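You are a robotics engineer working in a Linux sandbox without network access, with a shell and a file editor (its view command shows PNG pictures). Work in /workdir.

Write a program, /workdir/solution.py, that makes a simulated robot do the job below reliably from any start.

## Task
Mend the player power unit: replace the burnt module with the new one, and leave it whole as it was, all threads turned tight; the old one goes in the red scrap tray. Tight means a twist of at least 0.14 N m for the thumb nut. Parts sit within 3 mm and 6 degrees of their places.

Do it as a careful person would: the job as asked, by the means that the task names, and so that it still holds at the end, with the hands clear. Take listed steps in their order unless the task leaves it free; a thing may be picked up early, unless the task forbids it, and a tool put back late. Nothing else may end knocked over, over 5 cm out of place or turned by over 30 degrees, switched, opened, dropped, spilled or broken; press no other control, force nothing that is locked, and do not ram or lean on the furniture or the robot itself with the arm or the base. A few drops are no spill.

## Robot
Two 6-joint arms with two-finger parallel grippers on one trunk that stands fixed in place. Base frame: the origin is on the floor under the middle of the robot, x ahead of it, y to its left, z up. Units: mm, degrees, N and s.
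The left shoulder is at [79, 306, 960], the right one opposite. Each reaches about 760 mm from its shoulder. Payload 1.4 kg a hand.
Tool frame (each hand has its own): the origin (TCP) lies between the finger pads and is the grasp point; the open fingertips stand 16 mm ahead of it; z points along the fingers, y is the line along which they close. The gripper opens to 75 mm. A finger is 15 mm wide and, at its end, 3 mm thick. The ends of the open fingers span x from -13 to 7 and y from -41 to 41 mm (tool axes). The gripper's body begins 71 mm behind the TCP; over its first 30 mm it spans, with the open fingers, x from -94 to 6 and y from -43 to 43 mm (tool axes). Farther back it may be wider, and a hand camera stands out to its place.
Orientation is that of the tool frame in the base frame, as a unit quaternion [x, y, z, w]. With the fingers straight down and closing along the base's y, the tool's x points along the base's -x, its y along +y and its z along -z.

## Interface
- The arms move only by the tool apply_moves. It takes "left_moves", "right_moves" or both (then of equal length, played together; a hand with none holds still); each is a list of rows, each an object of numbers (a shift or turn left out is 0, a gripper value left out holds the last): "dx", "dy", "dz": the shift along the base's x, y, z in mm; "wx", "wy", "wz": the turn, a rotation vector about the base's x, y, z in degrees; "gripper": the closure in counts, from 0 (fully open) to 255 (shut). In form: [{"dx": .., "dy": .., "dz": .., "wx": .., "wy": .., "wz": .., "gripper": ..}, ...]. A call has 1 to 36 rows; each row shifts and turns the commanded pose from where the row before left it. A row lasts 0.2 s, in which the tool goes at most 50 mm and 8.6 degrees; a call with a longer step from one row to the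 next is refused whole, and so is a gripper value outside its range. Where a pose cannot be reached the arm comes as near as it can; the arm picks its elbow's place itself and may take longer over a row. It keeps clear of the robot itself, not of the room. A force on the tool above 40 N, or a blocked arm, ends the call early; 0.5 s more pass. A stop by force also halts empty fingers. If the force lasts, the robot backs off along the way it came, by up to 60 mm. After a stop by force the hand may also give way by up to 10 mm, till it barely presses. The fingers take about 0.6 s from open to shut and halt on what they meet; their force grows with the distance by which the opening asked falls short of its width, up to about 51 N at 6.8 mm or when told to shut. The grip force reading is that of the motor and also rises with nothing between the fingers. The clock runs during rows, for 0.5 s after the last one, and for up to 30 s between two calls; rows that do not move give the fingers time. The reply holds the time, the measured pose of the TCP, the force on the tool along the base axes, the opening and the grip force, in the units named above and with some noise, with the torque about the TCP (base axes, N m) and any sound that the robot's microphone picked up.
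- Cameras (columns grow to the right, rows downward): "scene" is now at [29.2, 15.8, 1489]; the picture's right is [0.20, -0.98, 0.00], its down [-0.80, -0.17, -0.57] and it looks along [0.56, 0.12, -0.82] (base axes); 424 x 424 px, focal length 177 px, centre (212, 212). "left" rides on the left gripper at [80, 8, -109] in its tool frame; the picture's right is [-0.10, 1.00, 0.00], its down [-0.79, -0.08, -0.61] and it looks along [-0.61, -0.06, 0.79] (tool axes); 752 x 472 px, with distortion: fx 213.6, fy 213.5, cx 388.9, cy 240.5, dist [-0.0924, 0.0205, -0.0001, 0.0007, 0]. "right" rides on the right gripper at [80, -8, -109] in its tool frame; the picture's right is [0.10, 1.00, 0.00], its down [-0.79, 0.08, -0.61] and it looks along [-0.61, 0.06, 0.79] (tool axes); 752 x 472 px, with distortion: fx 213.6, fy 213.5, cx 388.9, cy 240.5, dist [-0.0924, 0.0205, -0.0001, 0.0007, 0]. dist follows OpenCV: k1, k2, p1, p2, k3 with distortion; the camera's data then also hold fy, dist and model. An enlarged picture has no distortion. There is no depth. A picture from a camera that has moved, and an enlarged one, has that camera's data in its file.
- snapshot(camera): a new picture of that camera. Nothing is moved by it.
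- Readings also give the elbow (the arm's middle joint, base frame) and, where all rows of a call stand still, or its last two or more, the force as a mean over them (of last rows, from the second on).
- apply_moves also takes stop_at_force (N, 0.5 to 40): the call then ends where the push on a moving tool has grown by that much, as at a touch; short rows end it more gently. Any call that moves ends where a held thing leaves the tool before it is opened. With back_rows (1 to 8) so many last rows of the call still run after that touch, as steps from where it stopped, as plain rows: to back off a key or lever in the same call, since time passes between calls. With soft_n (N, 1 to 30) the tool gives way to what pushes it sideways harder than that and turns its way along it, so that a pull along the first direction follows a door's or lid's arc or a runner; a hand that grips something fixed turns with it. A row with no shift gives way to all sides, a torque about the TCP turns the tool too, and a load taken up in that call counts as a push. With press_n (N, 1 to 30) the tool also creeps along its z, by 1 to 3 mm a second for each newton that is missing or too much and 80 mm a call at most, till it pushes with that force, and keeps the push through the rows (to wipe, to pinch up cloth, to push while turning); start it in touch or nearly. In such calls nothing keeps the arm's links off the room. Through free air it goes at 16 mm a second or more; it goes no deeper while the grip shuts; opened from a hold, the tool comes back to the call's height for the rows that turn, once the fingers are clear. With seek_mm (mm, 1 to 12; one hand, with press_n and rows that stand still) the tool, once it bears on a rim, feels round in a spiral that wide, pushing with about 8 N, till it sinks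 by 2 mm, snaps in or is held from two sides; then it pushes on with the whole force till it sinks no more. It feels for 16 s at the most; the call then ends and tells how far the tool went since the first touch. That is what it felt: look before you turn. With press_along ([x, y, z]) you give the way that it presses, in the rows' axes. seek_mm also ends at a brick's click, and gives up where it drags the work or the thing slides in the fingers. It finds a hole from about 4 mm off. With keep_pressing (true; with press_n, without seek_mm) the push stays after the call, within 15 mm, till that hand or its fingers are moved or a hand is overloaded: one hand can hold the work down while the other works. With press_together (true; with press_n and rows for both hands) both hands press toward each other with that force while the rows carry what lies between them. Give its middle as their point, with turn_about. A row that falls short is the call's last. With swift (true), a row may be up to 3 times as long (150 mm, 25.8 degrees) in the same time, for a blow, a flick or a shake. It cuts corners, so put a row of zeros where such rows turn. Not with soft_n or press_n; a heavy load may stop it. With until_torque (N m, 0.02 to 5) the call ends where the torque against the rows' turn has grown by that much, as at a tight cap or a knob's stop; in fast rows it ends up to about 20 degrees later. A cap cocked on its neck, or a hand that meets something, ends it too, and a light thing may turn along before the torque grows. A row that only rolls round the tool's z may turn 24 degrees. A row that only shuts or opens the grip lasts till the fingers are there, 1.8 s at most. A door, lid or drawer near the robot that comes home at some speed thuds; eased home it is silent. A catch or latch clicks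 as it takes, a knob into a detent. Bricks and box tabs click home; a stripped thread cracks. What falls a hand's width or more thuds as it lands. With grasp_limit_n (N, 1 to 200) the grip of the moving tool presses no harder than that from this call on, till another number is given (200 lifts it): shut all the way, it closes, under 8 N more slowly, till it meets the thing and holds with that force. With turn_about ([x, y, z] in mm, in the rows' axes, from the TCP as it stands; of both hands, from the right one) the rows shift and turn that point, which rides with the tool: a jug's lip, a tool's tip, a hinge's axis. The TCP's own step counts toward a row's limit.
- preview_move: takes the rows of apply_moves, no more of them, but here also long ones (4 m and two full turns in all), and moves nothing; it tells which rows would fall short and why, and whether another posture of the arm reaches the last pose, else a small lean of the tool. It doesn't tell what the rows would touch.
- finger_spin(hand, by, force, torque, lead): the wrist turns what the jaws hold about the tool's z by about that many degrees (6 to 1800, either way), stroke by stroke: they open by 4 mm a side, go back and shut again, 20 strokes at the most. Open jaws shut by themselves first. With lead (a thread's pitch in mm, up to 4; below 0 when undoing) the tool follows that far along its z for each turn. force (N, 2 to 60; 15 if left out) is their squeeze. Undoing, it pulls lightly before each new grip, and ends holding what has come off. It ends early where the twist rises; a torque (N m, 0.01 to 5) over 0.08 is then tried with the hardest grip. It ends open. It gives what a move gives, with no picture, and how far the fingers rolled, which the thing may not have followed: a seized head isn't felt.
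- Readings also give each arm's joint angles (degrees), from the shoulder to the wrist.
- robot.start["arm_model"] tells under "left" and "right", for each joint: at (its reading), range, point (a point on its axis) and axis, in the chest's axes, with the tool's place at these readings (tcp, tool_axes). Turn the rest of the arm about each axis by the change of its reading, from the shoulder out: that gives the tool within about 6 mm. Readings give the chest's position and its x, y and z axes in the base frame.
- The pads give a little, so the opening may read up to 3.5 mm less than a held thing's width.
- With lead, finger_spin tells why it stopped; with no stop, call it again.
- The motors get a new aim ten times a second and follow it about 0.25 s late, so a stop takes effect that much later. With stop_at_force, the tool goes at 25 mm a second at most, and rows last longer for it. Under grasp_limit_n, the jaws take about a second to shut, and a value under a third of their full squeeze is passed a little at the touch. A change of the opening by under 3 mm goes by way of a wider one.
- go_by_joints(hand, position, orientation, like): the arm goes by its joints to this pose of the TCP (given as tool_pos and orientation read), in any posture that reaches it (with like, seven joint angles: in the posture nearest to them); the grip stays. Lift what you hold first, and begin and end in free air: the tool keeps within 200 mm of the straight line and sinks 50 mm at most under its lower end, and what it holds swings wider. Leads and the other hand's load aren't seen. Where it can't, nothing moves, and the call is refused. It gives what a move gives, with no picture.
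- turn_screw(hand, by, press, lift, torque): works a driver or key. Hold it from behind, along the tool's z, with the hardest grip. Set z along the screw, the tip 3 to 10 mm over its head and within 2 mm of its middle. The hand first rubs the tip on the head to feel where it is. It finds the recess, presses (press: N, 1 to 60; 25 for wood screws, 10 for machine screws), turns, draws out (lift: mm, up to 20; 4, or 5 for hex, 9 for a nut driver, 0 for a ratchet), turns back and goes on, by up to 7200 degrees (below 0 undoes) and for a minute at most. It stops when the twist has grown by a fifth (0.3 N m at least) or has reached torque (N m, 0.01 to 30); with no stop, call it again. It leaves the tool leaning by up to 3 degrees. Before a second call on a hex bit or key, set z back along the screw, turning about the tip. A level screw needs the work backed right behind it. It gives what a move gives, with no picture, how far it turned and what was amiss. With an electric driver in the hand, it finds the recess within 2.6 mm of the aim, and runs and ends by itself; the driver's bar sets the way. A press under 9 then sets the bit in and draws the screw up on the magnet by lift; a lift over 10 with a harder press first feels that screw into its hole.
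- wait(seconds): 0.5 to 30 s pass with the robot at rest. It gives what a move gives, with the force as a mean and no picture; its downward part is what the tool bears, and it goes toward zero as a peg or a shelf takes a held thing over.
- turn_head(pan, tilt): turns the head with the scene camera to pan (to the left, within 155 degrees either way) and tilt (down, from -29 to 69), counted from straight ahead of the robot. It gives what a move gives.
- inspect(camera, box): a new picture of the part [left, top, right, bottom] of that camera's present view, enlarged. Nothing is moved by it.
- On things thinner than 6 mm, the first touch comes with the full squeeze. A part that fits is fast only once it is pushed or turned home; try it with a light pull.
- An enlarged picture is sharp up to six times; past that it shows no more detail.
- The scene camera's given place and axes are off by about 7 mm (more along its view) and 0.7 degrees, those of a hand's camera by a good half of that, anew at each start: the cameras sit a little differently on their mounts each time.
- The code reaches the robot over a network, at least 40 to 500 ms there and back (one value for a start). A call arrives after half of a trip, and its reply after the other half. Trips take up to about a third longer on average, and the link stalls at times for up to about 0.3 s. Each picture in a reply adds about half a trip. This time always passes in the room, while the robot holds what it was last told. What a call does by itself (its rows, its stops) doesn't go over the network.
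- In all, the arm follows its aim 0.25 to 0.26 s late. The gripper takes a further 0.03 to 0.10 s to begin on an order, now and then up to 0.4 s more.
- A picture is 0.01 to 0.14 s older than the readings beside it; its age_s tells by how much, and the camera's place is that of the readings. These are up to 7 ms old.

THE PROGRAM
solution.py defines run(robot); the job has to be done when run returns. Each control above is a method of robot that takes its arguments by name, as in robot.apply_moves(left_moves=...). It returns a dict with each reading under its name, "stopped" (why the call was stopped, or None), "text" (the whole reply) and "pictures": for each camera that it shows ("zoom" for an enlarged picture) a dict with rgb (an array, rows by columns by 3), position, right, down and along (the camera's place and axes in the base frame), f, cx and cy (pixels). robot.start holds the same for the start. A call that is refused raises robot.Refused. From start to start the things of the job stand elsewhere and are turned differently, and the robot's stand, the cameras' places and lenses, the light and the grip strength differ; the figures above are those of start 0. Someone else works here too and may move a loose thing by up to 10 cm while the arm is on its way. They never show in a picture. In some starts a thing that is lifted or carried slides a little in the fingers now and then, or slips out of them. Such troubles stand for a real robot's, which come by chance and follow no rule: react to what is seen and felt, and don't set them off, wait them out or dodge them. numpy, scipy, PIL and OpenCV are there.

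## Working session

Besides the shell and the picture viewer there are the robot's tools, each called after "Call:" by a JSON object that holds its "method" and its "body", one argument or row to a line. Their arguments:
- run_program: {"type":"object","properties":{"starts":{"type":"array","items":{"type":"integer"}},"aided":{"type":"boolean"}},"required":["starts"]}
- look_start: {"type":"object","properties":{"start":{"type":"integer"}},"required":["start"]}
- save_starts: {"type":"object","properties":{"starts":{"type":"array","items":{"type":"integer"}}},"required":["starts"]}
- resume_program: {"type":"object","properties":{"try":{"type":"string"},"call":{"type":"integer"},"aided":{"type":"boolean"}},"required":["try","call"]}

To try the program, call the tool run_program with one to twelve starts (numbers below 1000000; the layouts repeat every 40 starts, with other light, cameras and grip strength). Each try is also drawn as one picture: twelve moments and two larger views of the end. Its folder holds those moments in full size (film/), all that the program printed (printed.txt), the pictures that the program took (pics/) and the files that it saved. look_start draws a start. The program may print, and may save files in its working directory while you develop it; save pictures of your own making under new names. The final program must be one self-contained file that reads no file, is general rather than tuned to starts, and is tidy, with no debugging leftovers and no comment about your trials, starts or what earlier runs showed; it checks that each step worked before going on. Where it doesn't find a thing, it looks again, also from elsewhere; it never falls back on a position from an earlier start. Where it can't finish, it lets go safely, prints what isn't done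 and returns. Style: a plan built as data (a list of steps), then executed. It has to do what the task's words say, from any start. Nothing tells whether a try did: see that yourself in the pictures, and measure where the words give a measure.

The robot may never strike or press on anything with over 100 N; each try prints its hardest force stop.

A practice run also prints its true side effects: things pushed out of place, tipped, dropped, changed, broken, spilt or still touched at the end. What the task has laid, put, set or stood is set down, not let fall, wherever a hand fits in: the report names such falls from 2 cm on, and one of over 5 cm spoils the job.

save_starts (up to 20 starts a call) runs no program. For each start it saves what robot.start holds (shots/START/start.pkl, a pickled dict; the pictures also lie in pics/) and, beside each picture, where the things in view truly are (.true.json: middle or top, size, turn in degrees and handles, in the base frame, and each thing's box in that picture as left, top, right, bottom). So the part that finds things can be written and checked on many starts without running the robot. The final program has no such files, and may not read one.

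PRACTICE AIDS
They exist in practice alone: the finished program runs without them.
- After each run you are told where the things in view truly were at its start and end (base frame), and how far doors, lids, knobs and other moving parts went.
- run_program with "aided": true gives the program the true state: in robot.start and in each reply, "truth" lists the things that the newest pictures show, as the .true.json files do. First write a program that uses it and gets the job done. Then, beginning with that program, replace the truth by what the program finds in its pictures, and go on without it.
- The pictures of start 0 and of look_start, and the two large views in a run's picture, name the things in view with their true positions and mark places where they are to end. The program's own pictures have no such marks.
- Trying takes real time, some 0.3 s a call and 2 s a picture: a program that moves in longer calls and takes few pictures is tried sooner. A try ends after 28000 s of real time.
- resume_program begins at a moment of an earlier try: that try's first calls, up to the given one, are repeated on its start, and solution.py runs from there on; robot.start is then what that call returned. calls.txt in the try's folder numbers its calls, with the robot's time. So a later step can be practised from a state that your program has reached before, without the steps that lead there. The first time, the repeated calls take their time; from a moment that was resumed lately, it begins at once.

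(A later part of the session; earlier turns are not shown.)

```bash
cd /workdir; cat src/70_planner.py src/80_hands.py
```

```text
# ---------------------------------------------------------------- choosing ways, grips and places

class Obstacles:
    """Convex solids with their poses, and balls (x, y, z, radius)."""

    def __init__(self, solids, balls=((0, 0, -1e3, 0),)):
        most = max(len(solid.planes) for solid, _ in solids)
        self.planes = np.stack([np.resize(solid.planes @ inv(T), (most, 4)) for solid, T in solids])
        self.balls = np.array(balls, float)

    def clearance(self, body):
        to_solids = (self.planes[..., :3] @ body[:, :3].T + self.planes[..., 3:]).max(1).min(0)
        to_balls = (distance.cdist(self.balls[:, :3], body[:, :3]) - self.balls[:, 3:]).min(0)
        return (np.minimum(to_solids, to_balls) - body[:, 3]).min()


def outline_at(thing, T):
    return np.c_[apply(T, thing.outline), np.zeros(len(thing.outline))]


def lean_of(T):
    """How far the fingers lean ahead, about the line along which they close."""
    return np.degrees(np.arctan2(-T[2, 0], -T[2, 2]))


def hand_yaw(T):
    return np.degrees(np.arctan2(-T[0, 1], T[1, 1]))


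def holding_pose(arm, unit):
    """Closed fingertips on the transformer, the hand low and on its side, out of the other's way."""
    point = apply(unit, TRANSFORMER)
    return downward(*point, arm.heading(point), 62) @ flat(0, 0, -16, -90)


def stances(thing, T):
    """The poses that are the same as T to a round thing and have its x axis level."""
    if not thing.round:
        return [T]
    turns = range(0, 180, 30) if abs(T[2, 2]) > 0.95 else [np.degrees(np.arctan2(-T[2, 0], T[2, 1]))]
    return [T @ flat(0, 0, 0, turn) for turn in turns]


def pinch_point(thing, T):
    """Where to take a thing that lies in any way: near its top, but a nut by its widest."""
    if thing.round:
        point = apply(T, NUT_DISC)
        return point + UP * max(0, NUT_DISC[2] + lowest(thing, T) - point[2])
    return apply(T, thing.middle) + UP * (thing.size[np.abs(T[2, :3]).argmax()] / 2 - thing.grip.depth)


def both_ways(*values):
    return [0] + [value * side for value in values for side in (1, -1)]


DETOURS = ((0, 0), (50, 0), (0, 60), (50, 60), (0, 120), (100, 120))    # toward the base, and to the left
Grasp = namedtuple("Grasp", "arm grip width held")      # grip: tool in the thing's frame; held: thing in the tool's


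class Planner:
    ROOM = 22.0                         # kept round the hand on its way
    SPARE = 14.0                        # by which the fingers open wider than a thing
    HOVER = 32.0

    def __init__(self, bench):
        self.bench, self.world = bench, bench.world

    def obstacles(self, arm, *without):
        other = next(other for other in self.bench.arms.values() if other is not arm)
        solids = self.bench.solids(self.bench.held_by(arm), *without) + [(self.bench.top, self.world.bench())]
        return Obstacles(solids, other.body(other.tool(), other.opening()))

    def route(self, arm, goal, opening):
        """Poses on the lowest way to the goal that leaves room, or else on the one that leaves most."""
        start, held, obstacles = arm.tool(), self.bench.held_by(arm), self.obstacles(arm)

        def room(T):
            body = arm.body(T, opening)
            return obstacles.clearance(np.r_[body, outline_at(held, T @ held.place)] if held else body)
        ends = [(T[:3, 3], room(T)) for T in (start, goal)]

        def lack(A, B):
            """By how much the room on a leg falls short; near the ends less is asked."""
            poses = arm.sweep(A, B, step=14, turn=9)
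            if min(map(arm.margin, poses)) < min(0, arm.margin(start)) - 2:
                return np.inf
            rooms = np.array([room(T) for T in poses])
            wanted = [min(self.ROOM, *(gap + 0.2 * norm(T[:3, 3] - at) - 3 for at, gap in ends)) for T in poses]
            return max(0, max(wanted - rooms)) if rooms.min() > min(0, ends[0][1]) - 3 else np.inf

        def gates(T, level):
            poses = [arm.raised(shifted(T, dy=aside), level, inward) for inward, aside in DETOURS]
            return sorted(((lack(T, gate), gate) for gate in poses), key=lambda option: option[0])[:4]

        def ways():
            for rise in (0, 20, 45, 80, 130):
                level = max(start[2, 3], goal[2, 3]) + rise
                for (first, A), (last, B) in product(gates(start, level), gates(goal, level)):
                    if max(first, last) < best[0]:
                        yield max(first, lack(A, B), last), [start, A, B, goal]
        best = np.inf, None
        for way in ways():
            best = min(best, way, key=lambda option: option[0])
            if best[0] < 1:
                break
        if best[1] is None:
            raise Setback(f"no clear way for the {arm.name} arm")
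        legs = [(A, B) for A, B in zip(best[1], best[1][1:]) if max(apart(A, B)) > 0.5]
        return [T for A, B in legs for T in arm.sweep(A, B) + [B]][:-1] or [goal]

    def fits(self, arm, T, opening, obstacles, room=1.5):
        """Whether the hand can stand at this pose and come to it from above."""
        return arm.margin(T) > 3 and all(obstacles.clearance(arm.body(shifted(T, dz=dz), opening)) > room
                                         for dz in (0, 12, self.HOVER))

    def viewpoint(self, arm, point):
        """A pose from which the hand's camera looks down on this point."""
        obstacles, heading = self.obstacles(arm), arm.heading(point)
        options = product(range(0, 200, 25), (0, 10, 20, 30), both_ways(30, 60), (110, 150, 200))
        for back, lean, turn, height in sorted(options, key=lambda o: o[0] + 2 * o[1] + abs(o[2]) + o[3]):
            T = downward(*(point + rot(z=heading) @ (-back, 0, height)), heading + turn, lean)
            if self.fits(arm, T, 50, obstacles, self.ROOM):
                return T
        raise Setback(f"the {arm.name} hand cannot get a view of the place")

    def usual_grasp(self, arm, thing, T, obstacles, room=1.5):
        """The grip with which the thing is fitted, if the hand can take it so at this pose."""
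        if tilt_of(T) > 10:
            return None
        as_before, *others = (thing.grip_pose(turn) for turn in thing.turns)
        others.sort(key=lambda grip: abs(wrap(hand_yaw(T @ grip) - arm.heading(T[:3, 3]))))
        for grip in (as_before, *others):
            if self.fits(arm, T @ grip, thing.grip.width + self.SPARE, obstacles, room):
                return Grasp(arm, grip, thing.grip.width, inv(grip))
        return None

    def grasps(self, thing, rest):
        """Grips from which the thing can be set down as rest says, the plainest first."""
        T, options = self.bench.pose(thing), []
        point = pinch_point(thing, T)
        for stance, axis, side in product(stances(thing, T), (1, 0), (1, -1)):
            across = side * stance[:3, axis]
            if abs(across[2]) > 0.6 or abs(rest[2, axis]) > 0.5 or thing.size[axis] > 66:
                continue
            ahead = np.cross(across, UP) / norm(np.cross(across, UP))
            square = pose(point, np.c_[-ahead, across, np.cross(-ahead, across)])
            for lean in range(-30, 46, 5):
                true = square @ pose(R=rot(y=-lean)) @ PINCH
                then = lean_of(pose(R=rest) @ inv(stance) @ true)
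                strain = max(then - 40, -25 - then, 0)
                for skew, tilt, lift in product(both_ways(10, 20), both_ways(6, 12), (0, 2, 4)) if strain <= 25 else ():
                    cost = abs(lean - 12) + 3 * strain + 1.2 * abs(skew) + 1.6 * abs(tilt) + 6 * lift + 4 * (axis == 0)
                    options.append((cost, stance, true, rot(z=skew) @ rot(*(tilt * ahead)), lift, thing.size[axis]))
        obstacles = {arm: self.obstacles(arm, thing) for arm in self.bench.arms.values()}
        options.sort(key=lambda option: option[0])
        for room, (_, stance, true, R, lift, width) in product((1.5, -1), options):
            tool = shifted(turned(true, R, point), dz=lift)
            for arm in obstacles:
                if self.fits(arm, tool, min(width + self.SPARE, 75), obstacles[arm], room):
                    yield Grasp(arm, inv(T) @ tool, width, inv(shifted(true, dz=lift)) @ stance)

    def free_cells(self, near):
        """Points of the strip along the bench's edge, the nearest first."""
        right = -150 if self.bench.leaflet is None else self.bench.leaflet[1, 3] + 60
        cells = np.mgrid[self.bench.edge + 30:self.bench.edge + FREE_DEPTH:18, right:640:18].reshape(2, -1).T
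        return cells[np.argsort(np.linalg.norm(cells - near, axis=1))]

    def spots(self, arm, thing, rest, cells, level=0.0, room=16.0):
        """Ways to set the held thing down, as its pose at rest and the tool's; from a small slant it rights itself."""
        held, width = thing.place, thing.width
        obstacles, others = self.obstacles(arm, thing), Obstacles(self.bench.solids(thing))
        z, edge = self.world.bench()[2, 3] + level, self.bench.edge
        plain = pose(R=rest) @ inv(held)
        tips = [tip for tip in both_ways(10, 20) if -33 < lean_of(plain) + tip < 50 and abs(plain[2, 1]) < 0.35]
        cells = [(x, y) for x, y in cells if others.clearance(np.array([(x, y, z + 8, 0)])) > 6]
        for tip, (x, y) in product(tips, cells):
            for turn in both_ways(20, 40, 60, 80, 100):
                R = rot(z=arm.heading((x, y)) + turn - hand_yaw(plain))
                tool = lying_at(thing, x, y, z, R @ rot(*(-tip * plain[:3, 1])) @ rest) @ inv(held)
                if arm.margin(tool) < 4:
                    continue
                T = lying_at(thing, x, y, z, R @ rest)
                outline = outline_at(thing, shifted(T, dz=level and room))
                inside = level or edge + 18 < outline[:, 0].min() and outline[:, 0].max() < edge + FREE_DEPTH + 10
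                if inside and others.clearance(outline) >= room - 0.1 and self.fits(arm, tool, width + self.SPARE, obstacles):
                    yield T, tool

    def parking(self, arm, thing, taker, near):
        """The tool's pose that stands the thing where the taker's usual grip can get it, or None."""
        obstacles = Obstacles(self.bench.solids(thing) + [(self.bench.top, self.world.bench())])
        cells = [cell for cell in self.free_cells(near) if norm(cell - taker.linkage.base[:2]) < 540]
        return next((tool for room in (24, 12) for T, tool in self.spots(arm, thing, np.eye(3), cells, room=room)
                     if all(self.usual_grasp(taker, thing, T @ flat(dx, 0, 0, yaw), obstacles, 2.5)
                            for dx, yaw in ((0, 0), (5, 8), (-5, -8)))), None)

    def halfway(self, arm, thing, taker):
        """The tool's pose that lays the thing as near to the taker as it can, upright or else on its side, or None."""
        cells = self.free_cells(taker.linkage.base[:2] + (380, 0))
        return next((tool for rest in FACES for _, tool in self.spots(arm, thing, rest, cells)), None)

    def tray_spot(self, arm, thing):
        """The tool's pose that lays the held thing on the tray's floor, or None."""
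        tray = self.bench.pose(self.bench.things["tray"])
        cells = apply(tray, sorted(product(both_ways(8, 16), both_ways(8, 16), [0]), key=norm))[:, :2]
        return next((tool for rest in FACES for _, tool in self.spots(arm, thing, rest, cells, TRAY_FLOOR, 6)), None)

    def slide(self, goal):
        """Poses through which the closed unit can be slid to the goal without touching anything, or None."""
        start, cover, arm = self.world.unit(), self.bench.things["cover"], self.bench.arms["left"]
        parts = self.bench.unit_parts()
        others, obstacles = Obstacles(self.bench.solids(*parts)), self.obstacles(arm, *parts)

        def room(T):
            return others.clearance(outline_at(cover, T))
        wanted = min(14, room(start) - 2, max(room(goal) - 2, 0))
        for via in (blend(start, goal, 0.5), pose(goal[:3, 3], start[:3, :3]), pose(start[:3, 3], goal[:3, :3]),
                    shifted(start, dy=50), shifted(goal, dy=50), shifted(blend(start, goal, 0.5), dy=90)):
            way = [blend(A, B, share) for A, B in ((start, via), (via, goal)) for share in np.linspace(0, 1, 9)]
            if all(room(T) > wanted and apply(T, cover.corners)[:, 0].min() > self.bench.edge - 25
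                   and self.fits(arm, T @ cover.seat.place @ self.knob_grip(start, goal), 44, obstacles) for T in way):
                return [via, goal]
        return None

    def way_home(self, home):
        """A way for the unit to where it stood, or as near to it as there is room."""
        offsets = sorted(product(both_ways(12, 24), repeat=2), key=norm)
        way = next(filter(None, (self.slide(shifted(home, *offset)) for offset in offsets)), None)
        if way is None:
            raise Setback("there is no clear way back for the power unit")
        return way

    def knob_grip(self, *units):
        """The grip on the cover's knob with the least lean that reaches the unit at all these poses."""
        cover, arm = self.bench.things["cover"], self.bench.arms["left"]
        grips = [cover.grip_pose(lean=lean) for lean in (15, 20, 25, 30, 35)]
        return next((grip for grip in grips if all(arm.margin(T @ cover.seat.place @ grip) > 6 for T in units)), grips[-1])

    def working_place(self):
        """A way for the unit to a place where the left hand stands upright over both nuts and the right can hold it."""
        unit, (left, right), things = self.world.unit(), self.bench.arms.values(), self.bench.things
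        others = Obstacles(self.bench.solids(*self.bench.unit_parts()))
        x = np.clip(min(unit[0, 3], 440), self.bench.edge + 65, None)
        options = sorted(product(both_ways(15, 30), both_ways(15, 30, 45, 60, 80, 100), both_ways(10, 20)),
                         key=lambda change: norm(change * np.array([1.5, 1, 2])))
        for room, (dx, dy, turn) in product((30, 14, 4), options):
            T = flat(x + dx, 225 + dy, unit[2, 3], turn - 95)
            nuts = [apply(T, (stud, 0, 70)) for stud in STUDS]
            if (self.bench.edge + 55 < T[0, 3] < self.bench.edge + FREE_DEPTH - 50
                    and all(left.margin(downward(*nut, left.heading(nut) + yaw)) > 3 for nut in nuts for yaw in (-100, 0, 100))
                    and right.margin(holding_pose(right, T)) > 3 and others.clearance(outline_at(things["cover"], T)) > room
                    and others.clearance(right.body(holding_pose(right, T), 0)) > 6):
                way = self.slide(T)
                if way:
                    return way
        raise Setback("there is no room to work on the power unit")


# ---------------------------------------------------------------- handling things

REST = {"left": downward(240, 430, 985, 35, 10), "right": downward(200, -350, 985, -12, 10)}
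SQUEEZE = 7.0                           # the fingers are told to shut this much tighter than a thing is wide
GIVE = 4.5                              # on a thing, they do not read more than this under its width
ASIDE = {"cover": (20, 330), "clamp": (70, 160), "heat sink": (70, 210)}    # where parts wait, from the unit


class Hands:
    """Looking for things, taking them and setting them down."""

    def __init__(self, robot):
        self.link = Link(robot)
        self.bench = Workbench(self.link)
        self.planner, self.world, self.things = Planner(self.bench), self.bench.world, self.bench.things
        self.left, self.right = self.bench.arms.values()
        self.holding = False            # the right hand holds the unit down

    def travel(self, arm, goal, opening=None):
        way = self.planner.route(arm, goal, arm.opening() if opening is None else opening)
        arm.follow(way, opening=opening, swift=True)

    def stand_back(self, arm):
        if arm is self.right and self.holding:
            self.holding = False
            arm.push(0)
            arm.shift(dz=50)
        if apart(arm.tool(), REST[arm.name])[0] > 30:
            self.travel(arm, REST[arm.name])

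    def overview(self):
        """The head camera's pictures, with both arms out of its way."""
        for arm in (self.right, self.left):
            self.stand_back(arm)
        return self.bench.scene_views()

    def other(self, arm):
        return self.right if arm is self.left else self.left

    def look_from_above(self, arm, point):
        """A wide picture of the bench round a point."""
        if abs(point[1]) < 200 or arm is self.right:
            self.stand_back(self.other(arm))
        self.travel(arm, self.planner.viewpoint(arm, point), None if self.bench.held_by(arm) else 50)
        return arm.look(apply(pose(point), np.c_[circle(0, 0, 140), np.zeros(20)]))

    def nearer(self, point):
        return min(self.left, self.right, key=lambda arm: norm(point[:2] - arm.linkage.base[:2]))

    def search(self, thing, arm=None):
        """Find a loose thing from close by: where it last was, where the head camera sees it, then all along the bench."""
        bench = self.bench
        last = bench.pose(thing)[:3, 3] if thing.on else thing.last_known

        def shows_at(point):
            viewer = arm or self.nearer(point)
            point = np.r_[point[:2], self.world.bench()[2, 3]]
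            if not bench.find(thing, [self.look_from_above(viewer, point)], point):
                return False
            if apart(bench.pose(thing), pose(point))[0] > 70:
                self.look_from_above(viewer, bench.pose(thing)[:3, 3])
            view = viewer.look(around(bench.pose(thing), thing.corners, 30))
            found = bench.find(thing, [view], bench.pose(thing)[:3, 3]) and bench.see(viewer, thing)
            if found and thing.seat and bench.on_seat(thing, thing.seat.entry):
                bench.put(thing, "unit")
                raise Setback(f"the {thing.name} lies on its seat")
            return found

        if last is not None and shows_at(last):
            return
        if bench.find(thing, self.overview(), last) and shows_at(bench.pose(thing)[:3, 3]):
            return
        arm = None
        if not any(shows_at(np.array([bench.edge + depth, y, 0])) for depth in (190, 90) for y in range(-200, 560, 150)):
            raise Setback(f"the {thing.name} is not to be found")

    def lose(self, thing, why):
        self.bench.forget(thing)
        raise Setback(f"the {thing.name} {why}")

    def close_in(self, arm, thing, grip, width):
        """Bring the open fingers round a thing, looking on the way down."""
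        bench = self.bench

        def aim(height):
            return shifted(bench.pose(thing) @ grip, dz=height)
        planned = aim(0)
        self.travel(arm, aim(Planner.HOVER), min(width + Planner.SPARE, 75))
        for height in (12, 0):
            if thing.on == "unit":
                bench.see_unit(arm)
            elif not bench.see(arm, thing) and height > 10:
                self.lose(thing, "does not show where it lay")
            if np.greater(apart(planned, aim(0)), (18, 14)).any():
                raise Setback(f"the {thing.name} is not where it was taken to be")
            arm.settle(aim(height), 2 if height > 10 else 1.2)

    def shut_on(self, arm, thing, width):
        if not width - GIVE < arm.grip(width - SQUEEZE) < width + 2.5:
            raise Setback(f"the fingers closed to {arm.opening():.1f} mm on the {thing.name}, which is {width:.0f} wide")

    def in_hand(self, arm, thing):
        """Whether the thing shows in the fingers; a setback if they have closed on nothing."""
        if arm.opening() < thing.width - GIVE:
            self.lose(thing, "has slipped out of the fingers")
        return self.bench.see(arm, thing) or self.bench.see(arm, thing, np.multiply(HELD, 3))

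    def pick(self, thing, grasp):
        arm, grip, width, held = grasp
        self.close_in(arm, thing, grip, width)
        self.shut_on(arm, thing, width)
        start = arm.tool()
        held = pose((inv(start) @ self.bench.pose(thing) @ grip)[:3, 3] * (1, 0, 1)) @ held
        arm.shift(dz=16 + 3 * thing.weight)
        if arm.tool()[2, 3] < start[2, 3] + 4:
            arm.shift(dz=-14)
            self.lose(thing, "does not come up")
        thing.on, thing.place, thing.width = arm.name, held, width
        self.in_hand(arm, thing)

    def set_down(self, arm, thing, tool):
        """Lower the held thing till it is borne, and let go."""
        self.travel(arm, shifted(tool, dz=18))
        before = thing.place
        if self.in_hand(arm, thing):
            if np.greater(apart(before, thing.place), (6, 10)).any():
                raise Setback(f"the {thing.name} has moved in the fingers")
            arm.line(shifted(tool @ before @ inv(thing.place), dz=5))
        if not any(arm.sink(7) > 3 for _ in range(6)):
            raise Setback(f"nothing bears the {thing.name}")
        arm.push(0.5)
        self.let_go(arm, thing, "bench")

    def let_go(self, arm, thing, on):
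        self.bench.put(thing, on)
        arm.grip(min(thing.width + Planner.SPARE, 75))
        arm.shift(dz=Planner.HOVER + 4)

    def lay_down(self, arm, thing, tool):
        """Set the held thing down, if a spot was found for it, and look how it lies."""
        if tool is None:
            raise Setback(f"there is no free spot for the {thing.name}")
        self.set_down(arm, thing, tool)
        if not self.bench.see(arm, thing):
            self.search(thing, arm)

    def hand_over(self, arm, thing, taker):
        """Lay the held thing where the taker gets a better grip on it."""
        offset = ASIDE.get(thing.name, (-10, 160)) if arm is taker is self.left else (0, -170)
        tool = self.planner.parking(arm, thing, taker, self.world.unit()[:2, 3] + offset)
        self.lay_down(arm, thing, self.planner.halfway(arm, thing, taker) if tool is None else tool)

    def pick_up(self, thing, taker):
        """Take a thing from the bench: by the taker's usual grip if it can, else by any that brings it nearer to that."""
        if thing.on is None or thing.seen_by not in self.bench.arms:
            self.search(thing)
        T = self.bench.pose(thing)
        self.stand_back(self.other(taker))
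        grasp = self.planner.usual_grasp(taker, thing, T, self.planner.obstacles(taker, thing))
        if grasp is None:
            self.stand_back(taker)
            grasp = next((grasp for rest in FACES for grasp in self.planner.grasps(thing, rest)), None)
        if grasp is None:
            raise Setback(f"neither hand can get at the {thing.name}")
        self.pick(thing, grasp)

    def fetch(self, thing, taker):
        """Get a thing into the taker's usual grip, by way of the bench as often as it takes."""
        for _ in range(8):
            arm = self.bench.arms.get(thing.on)
            if arm is None:
                self.pick_up(thing, taker)
            elif arm is taker and self.in_hand(arm, thing) and any(
                    np.less(apart(thing.grip_pose(turn) @ thing.place, np.eye(4)), (7, 17)).all() for turn in thing.turns):
                return
            else:
                self.hand_over(arm, thing, taker)
        raise Setback(f"the {thing.name} does not come into a good grip")

    def hold_unit(self):
        """The right hand's closed fingertips hold the open unit down by its transformer."""
        arm = self.right
        if self.holding:
            return

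        def aim(height):
            return shifted(holding_pose(arm, self.world.unit()), dz=height)
        self.travel(arm, arm.raised(aim(0), aim(95)[2, 3], 40), 40)
        self.bench.see_fingers(arm)
        self.bench.see_unit(arm)
        self.travel(arm, aim(40), 1)
        self.bench.see_unit(arm)
        arm.settle(aim(8), 2)
        self.holding = True
        arm.sink(14)
        for force in (2, 5):
            arm.push(force)
            if np.greater(np.abs((inv(self.world.unit()) @ (arm.tool() - aim(2.5)))[:3, 3]), (10, 13, 4)).any():
                raise Setback("the right hand does not bear on the transformer")

    def withdraw(self, arm):
        """Ease off, let go of all that is not carried, and come up into free air."""
        thing = self.bench.held_by(arm)
        if thing and arm.opening() < thing.width - GIVE:
            self.bench.forget(thing)
        if arm.lead.any():
            arm.push(0)
        if arm is self.right:
            self.holding = False
        if arm.reading("gripper_force") > 5 and arm.opening() > 3 and not self.bench.held_by(arm):
            arm.grip(min(arm.opening() + Planner.SPARE, 75))
        T = arm.tool()
        if T[2, 3] < self.world.bench()[2, 3] + 100:
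            arm.line(arm.raised(T, T[2, 3] + 35))
```

```bash
cd /workdir; cat src/85_job.py src/90_run.py
```

```text
# ---------------------------------------------------------------- the steps of the job

STROKE = 200.0                          # degrees that the wrist turns a nut at a time
PITCH = 0.8
STROKE_RISE = PITCH * STROKE / 360
TIGHT, TIGHT_ENOUGH = 0.22, 0.18        # N m as they read, with about 0.025 of the wrist's own friction
BEARING = 10.0                          # N on the nut, so that the unit does not turn along
PROBES = ((0, 0), (0, 0), (1.2, 0), (-1.2, 0), (0, 1.2), (0, -1.2))    # where a part feels for its mate
GAZES = ((12, 55), (24, 49), (2, 60), (12, 44))         # pan and tilt of the head


class Job(Hands):
    """Each step reads the state that it finds, so that it can be begun again after a setback."""

    def __init__(self, robot):
        super().__init__(robot)
        self.home = None                # where the unit stood
        self.gazes = cycle(GAZES)

    def recover(self):
        for arm in (self.left, self.right):
            self.withdraw(arm)
        if not self.bench.unit_found:
            self.locate_unit()

    def locate_unit(self):
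        """Find the unit with the head camera, from another angle each time, then look at it from close by."""
        bench, arm = self.bench, self.left
        pan, tilt = next(self.gazes)
        self.link.call("turn_head", pan=pan, tilt=tilt)
        views = self.overview()
        bench.find_unit(views)
        bench.find_fixtures(views[-1])
        empty = not bench.held_by(arm)
        self.travel(arm, self.planner.viewpoint(arm, apply(self.world.unit(), (0, 0, 30))), 50 if empty else None)
        if empty:
            bench.see_fingers(arm)
        bench.see_unit(arm)
        return views

    def note_loose(self, views):
        """Note where the things stand that the unit and the hands have to keep clear of."""
        for thing in (self.things[name] for name in ("tray", "pad", "new module")):
            if thing.on in (None, "bench"):
                self.bench.find(thing, [views[1], views[0], views[2]])

    def survey(self):
        views = self.locate_unit()
        self.bench.find_fixtures(views[-1])
        self.note_loose(views)

    def slide_unit(self, way):
        """Slide the closed unit by the cover's knob, bearing part of its weight."""
        arm, cover, world = self.left, self.things["cover"], self.world
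        self.close_in(arm, cover, self.planner.knob_grip(world.unit(), way[-1]), cover.grip.width)
        self.shut_on(arm, cover, cover.grip.width)
        hold = inv(world.unit()) @ arm.tool()
        if self.home is None:
            self.home = world.unit()
        try:
            arm.push(-2.5)
            for T in way:
                arm.line(T @ hold, step=10, down=-2.5)
            goal = way[-1] @ hold
            arm.line(blend(pose(np.r_[arm.tool()[:2, 3], goal[2, 3]], arm.tool()[:3, :3]), goal, 1.9), step=6, down=-2.5)
            arm.push(0)
        finally:
            T = arm.tool() @ inv(hold)
            world.state[World.UNIT] = *T[:2, 3], yaw_of(T)
            world.loosen(World.UNIT, (3, 3, 2))
        arm.grip(cover.grip.width + Planner.SPARE)
        arm.shift(dz=Planner.HOVER)
        self.bench.see_unit(arm)
        if np.greater(apart(world.unit(), way[-1]), (20, 10)).any():
            raise Setback("the power unit has not come along")

    def draw_near(self):
        self.slide_unit(self.planner.working_place())

    def put_back(self):
        self.note_loose(self.overview())
        self.slide_unit(self.planner.way_home(self.home))

    def nut_pose(self, T, turn):
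        """The tool upright round a nut at this pose, turned by that much from the middle of the wrist's range."""
        return flat(*T[:3, 3], self.left.heading(T[:3, 3]) + turn) @ self.things[NUTS[0]].grip_pose()

    def see_nut(self, nut):
        """How high the nut stands over its seat."""
        self.world.loosen(World.UNIT, (1.5, 1.5, 1))
        self.bench.see_unit(self.left)
        if not any(self.bench.see(self.left, nut, slack) for slack in ((0.5, 0.5, 2, 1, 1, 0.1), (1, 1, 4, 3, 3, 0.1))):
            self.lose(nut, "does not show on its stud")
        height = self.bench.off_seat(nut)[2]
        nut.place = shifted(nut.seat.place, dz=height)
        return height

    def go_to_nut(self, nut, turn):
        T = self.bench.pose(nut)
        self.close_in(self.left, nut, inv(T) @ self.nut_pose(T, turn), nut.grip.width)

    def turn_nut(self, nut, strokes):
        """Strokes of the wrist; counted below zero they screw the nut on, and their light grip slips once it is down."""
        way = np.sign(strokes)
        for _ in range(abs(strokes)):
            self.left.settle(self.nut_pose(self.bench.pose(nut), -way * STROKE / 2), 1.5)
            arc = [self.nut_pose(self.bench.pose(nut), way * turn) for turn in np.linspace(-STROKE / 2, STROKE / 2, 10)]
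            loaded = [shifted(T, dz=min(0, 2.5 * way)) for T in arc[1:]]
            self.left.follow([nut.grip.width - 2.5, *loaded, arc[-1], nut.grip.width + 10, *arc[-2::-1]], swift=True)
            nut.place = shifted(nut.seat.place, dz=max(0, self.bench.off_seat(nut)[2] + way * STROKE_RISE))

    def unscrew(self, name):
        nut, arm = self.things[name], self.left
        if nut.on == "unit":
            self.go_to_nut(nut, -STROKE / 2)
            for _ in range(7):
                near_end = self.see_nut(nut) > nut.seat.rest - 1.2
                self.turn_nut(nut, 3)
                if near_end:
                    break
            self.see_nut(nut)
            arm.settle(self.nut_pose(self.bench.pose(nut), -STROKE / 2), 1)
            self.draw_off(nut)
        self.lay_aside(nut)

    def draw_off(self, thing):
        """Pull the thing straight up off the unit, no harder than it takes."""
        arm = self.left
        self.shut_on(arm, thing, thing.grip.width)
        held, start = inv(arm.tool()) @ self.bench.pose(thing), arm.tool()

        def rise():
            return arm.tool()[2, 3] - start[2, 3]
        for pull in (3, 4.5, 6, 7.5, 9) if thing.seat.snaps else ():
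            arm.push(-pull)
            if rise() > 3:
                break
        for height in (11, thing.seat.lift + 4):
            arm.line(shifted(start, dz=height), step=6, down=-thing.weight)
            if rise() < height - 6:
                arm.line(start, step=6, down=0)
                raise Setback(f"the {thing.name} does not come off")
        thing.on, thing.place, thing.width, arm.lead = arm.name, held, thing.grip.width, np.zeros(6)
        self.world.loosen(World.UNIT, (1, 1, 1))
        self.in_hand(arm, thing)

    def lay_aside(self, thing):
        """Leave the thing on the bench, clear of the unit."""
        for _ in range(4):
            if thing.on is None:
                self.search(thing)
            if thing.on == "bench":
                unit = Obstacles([(solid, self.bench.pose(part)) for part in self.bench.unit_parts() for solid in part.solids])
                if unit.clearance(outline_at(thing, self.bench.pose(thing))) > 7:
                    return
                self.pick_up(thing, self.left)
            self.hand_over(self.bench.arms[thing.on], thing, self.left)
        raise Setback(f"the {thing.name} does not lie clear of the unit")

    def free(self, thing):
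        """Take a part that sits on the unit into the left hand."""
        inside = thing.name != "cover"
        if inside and not self.holding:
            self.stand_back(self.left)
            self.hold_unit()
        self.close_in(self.left, thing, thing.grip_pose(lean=25 if inside else None), thing.grip.width)
        self.draw_off(thing)

    def take_off(self, name):
        thing = self.things[name]
        if thing.on == "unit":
            self.free(thing)
        self.lay_aside(thing)

    def in_tray(self, thing):
        """Whether the thing lies in the tray, as a fresh look at the tray shows."""
        bench, tray = self.bench, self.things["tray"]
        if not (tray.on and bench.see(bench.arms[thing.seen_by], tray)):
            self.search(tray)
        return (np.abs(apply(inv(bench.pose(tray)) @ bench.pose(thing), thing.middle)) < (40, 36, 22)).all()

    def scrap(self, name):
        thing, tray = self.things[name], self.things["tray"]
        if thing.on == "unit":
            self.free(thing)
        self.stand_back(self.right)
        for _ in range(4):
            if thing.on is None or thing.on == "bench" and thing.seen_by == "scene":
                self.search(thing)
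            if thing.on == "bench":
                if self.in_tray(thing):
                    return
                self.pick_up(thing, self.left)
            arm = self.bench.arms[thing.on]
            self.search(tray, arm)
            tool = self.planner.tray_spot(arm, thing)
            if tool is None:
                self.hand_over(arm, thing, self.other(arm))
                self.pick_up(thing, self.other(arm))
                continue
            self.travel(arm, shifted(tool, dz=30))
            if not self.bench.see(arm, tray):
                self.lose(tray, "does not show where it stood")
            self.lay_down(arm, thing, tool)
        raise Setback(f"the {thing.name} does not lie in the tray")

    def over_seat(self, thing, height):
        """The tool's pose that brings the held thing that high over its seat."""
        seat = self.world.unit() @ thing.seat.place
        usual = self.nut_pose(seat, STROKE / 2) if thing.name in NUTS else seat @ thing.grip_pose()
        poses = [seat @ flat(0, 0, height, turn) @ inv(thing.place) for turn in thing.turns]
        return min(poses, key=lambda T: apart(T, usual)[1])

    def lower(self, thing):
        """Lower the held thing till it is borne; gives how high it then stands over its seat."""
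        for _ in range(int(thing.seat.entry / 4) + 4):
            if self.left.sink(4) > 3 + 2.5 * thing.weight:
                break
        return self.bench.off_seat(thing)[2]

    def gauge(self, nut):
        """Touch the cover with the held nut: a picture gives its direction well, but hardly its distance."""
        arm, bench = self.left, self.bench
        inward = self.world.unit()[:3, 0] * -0.3 * nut.seat.place[0, 3]
        for height in (nut.seat.entry + 7, 4):
            arm.line(shifted(self.over_seat(nut, height), *inward))
        error = self.lower(nut)
        if abs(error) > 4:
            raise Setback(f"the {nut.name} meets the cover {error:.1f} mm from where it should")
        sight = apply(bench.pose(nut), NUT_DISC) - (arm.tool() @ self.world.mounts[arm.name])[:3, 3]
        bench.put(nut, arm.name, shifted(bench.pose(nut), *(-error * sight / sight[2])))
        arm.shift(dz=nut.seat.entry + 8)
        arm.line(self.over_seat(nut, nut.seat.entry + 6))
        bench.see_unit(arm)

    def offer(self, thing):
        """Bring the held thing over its mate, looking at both on the way down."""
        arm, bench, seat = self.left, self.bench, thing.seat
        self.travel(arm, self.over_seat(thing, seat.lift + 12))
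        bench.see_unit(arm)
        if not self.in_hand(arm, thing):
            raise Setback(f"the {thing.name} does not show in the fingers")
        arm.settle(self.over_seat(thing, seat.entry + 9), 1.5)
        if thing.name != "cover":       # it hides the case from here on
            bench.see_unit(arm)
        self.in_hand(arm, thing)
        if thing.name in NUTS:
            self.gauge(thing)

    def rub_in(self, thing):
        """Circle the held thing on its mate under a light load, so that it drops in where it fits."""
        middle = self.over_seat(thing, self.bench.off_seat(thing)[2])
        spiral = [rot(z=angle) @ (6 * np.sin(np.radians(angle / 6)), 0, 0) for angle in range(0, 1081, 40)]
        self.left.push(1.5)
        self.left.follow([shifted(middle, *offset) for offset in spiral], down=1.5)
        return self.lower(thing)

    def press_home(self, thing):
        """Whether it snaps in under a push, and then stands a pull that is lighter than the unit."""
        for force in (3, 5.5, 8):
            self.left.push(force)
            if "snap" in self.link.heard:
                self.left.push(-2)
                return self.bench.off_seat(thing)[2] < 3
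        self.left.push(0)
        return False

    def mate(self, thing):
        """Get the thing into the left hand and put it onto its mate."""
        arm, seat = self.left, thing.seat
        self.fetch(thing, arm)
        self.stand_back(self.right)
        self.offer(thing)
        self.link.heard = ""
        for probe in PROBES:
            arm.settle(shifted(self.over_seat(thing, seat.entry + 2), *probe), 0.7)
            height = self.lower(thing)
            if height > seat.rest + 1:
                height = self.rub_in(thing)
            if arm.opening() < thing.width - GIVE or height < -4:
                break
            if height < seat.inside and (not seat.snaps or self.press_home(thing)):
                return
        raise Setback(f"the {thing.name} does not go home; it stands {height:.1f} mm over its seat")

    def fit(self, name):
        thing, arm, bench = self.things[name], self.left, self.bench
        if thing.on == "unit":
            self.free(thing)
        self.mate(thing)
        arm.push(0.5 + thing.weight)
        self.let_go(arm, thing, "unit")
        if name != "cover":
            bench.see_unit(arm)
        if not bench.see(arm, thing, (2, 2, 2, 3, 3, 3)):
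            self.lose(thing, "does not show on its seat")
        if not bench.on_seat(thing, max(2, thing.seat.entry / 2)):
            raise Setback(f"the {name} does not lie flat on its seat")
        thing.place = thing.seat.place
        bench.see_unit(arm)

    def screw_on(self, name):
        nut, arm = self.things[name], self.left
        if nut.on == "unit":
            self.go_to_nut(nut, STROKE / 2)
        else:
            self.mate(nut)
            arm.push(0.5)
            self.bench.put(nut, "unit", self.world.unit() @ shifted(nut.seat.place, dz=nut.seat.rest))
            arm.grip(nut.grip.width + 10)
        for _ in range(9):
            strokes = max(0, round(self.see_nut(nut) / STROKE_RISE)) + 1
            self.turn_nut(nut, -min(strokes, 4))
            if strokes <= 4 and self.tighten(nut) > TIGHT_ENOUGH and self.see_nut(nut) < 2:
                return arm.shift(dz=Planner.HOVER)
        if self.see_nut(nut) > nut.seat.rest - 1.2:
            arm.settle(self.nut_pose(self.bench.pose(nut), STROKE / 2), 1)
            self.draw_off(nut)
        raise Setback(f"the {name} does not turn tight")

    def tighten(self, nut):
        """A slow turn with the hardest grip; gives the greatest twist that it met, as a mean of three readings."""
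        arm, twists, turn = self.left, [0, 0, 0], 0
        arm.settle(self.nut_pose(self.bench.pose(nut), STROKE / 4), 1)
        arm.grip(0)
        arm.push(BEARING)
        start = arm.tool()
        while turn < 0.6 * STROKE and np.mean(twists[-3:]) < TIGHT:
            turn += 3 if max(twists[-2:]) > TIGHT / 2 else 9
            arm.line(turned(start, rot(z=-turn), start[:3, 3]), rows=2, down=BEARING)
            twists.append(arm.reading("ft_torque")[2])
        arm.push(0)
        arm.grip(nut.grip.width + 10)
        return np.convolve(twists, np.ones(3) / 3).max()

    def stand_clear(self):
        for arm in (self.right, self.left):
            self.stand_back(arm)

    def give_up(self):
        """Set down whatever is still held."""
        self.recover()
        for arm in (self.left, self.right):
            thing = self.bench.held_by(arm)
            if thing:
                self.lay_down(arm, thing, self.planner.halfway(arm, thing, arm))
        self.stand_clear()


# ---------------------------------------------------------------- the plan

PLAN = [
    ("survey",),
    ("draw_near",),
    ("unscrew", "left nut"),
    ("unscrew", "right nut"),
    ("take_off", "cover"),
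    ("take_off", "clamp"),
    ("take_off", "heat sink"),
    ("scrap", "burnt module"),
    ("fit", "new module"),
    ("fit", "heat sink"),
    ("fit", "clamp"),
    ("fit", "cover"),
    ("screw_on", "right nut"),
    ("screw_on", "left nut"),
    ("put_back",),
    ("stand_clear",),
]
ATTEMPTS = 10


def carry_out(job, step):
    """Whether the step was done, in one of several attempts."""
    for attempt in range(ATTEMPTS):
        try:
            if attempt:
                job.recover()
            getattr(job, step[0])(*step[1:])
            return True
        except Setback as setback:
            print(f"{' '.join(step)}: {setback}")
    return False


def run(robot):
    job = Job(robot)
    for index, step in enumerate(PLAN):
        if not carry_out(job, step):
            carry_out(job, ("give_up",))
            print("Not done:", "; ".join(" ".join(step) for step in PLAN[index:]))
            return
    print("The power unit is mended.")
```

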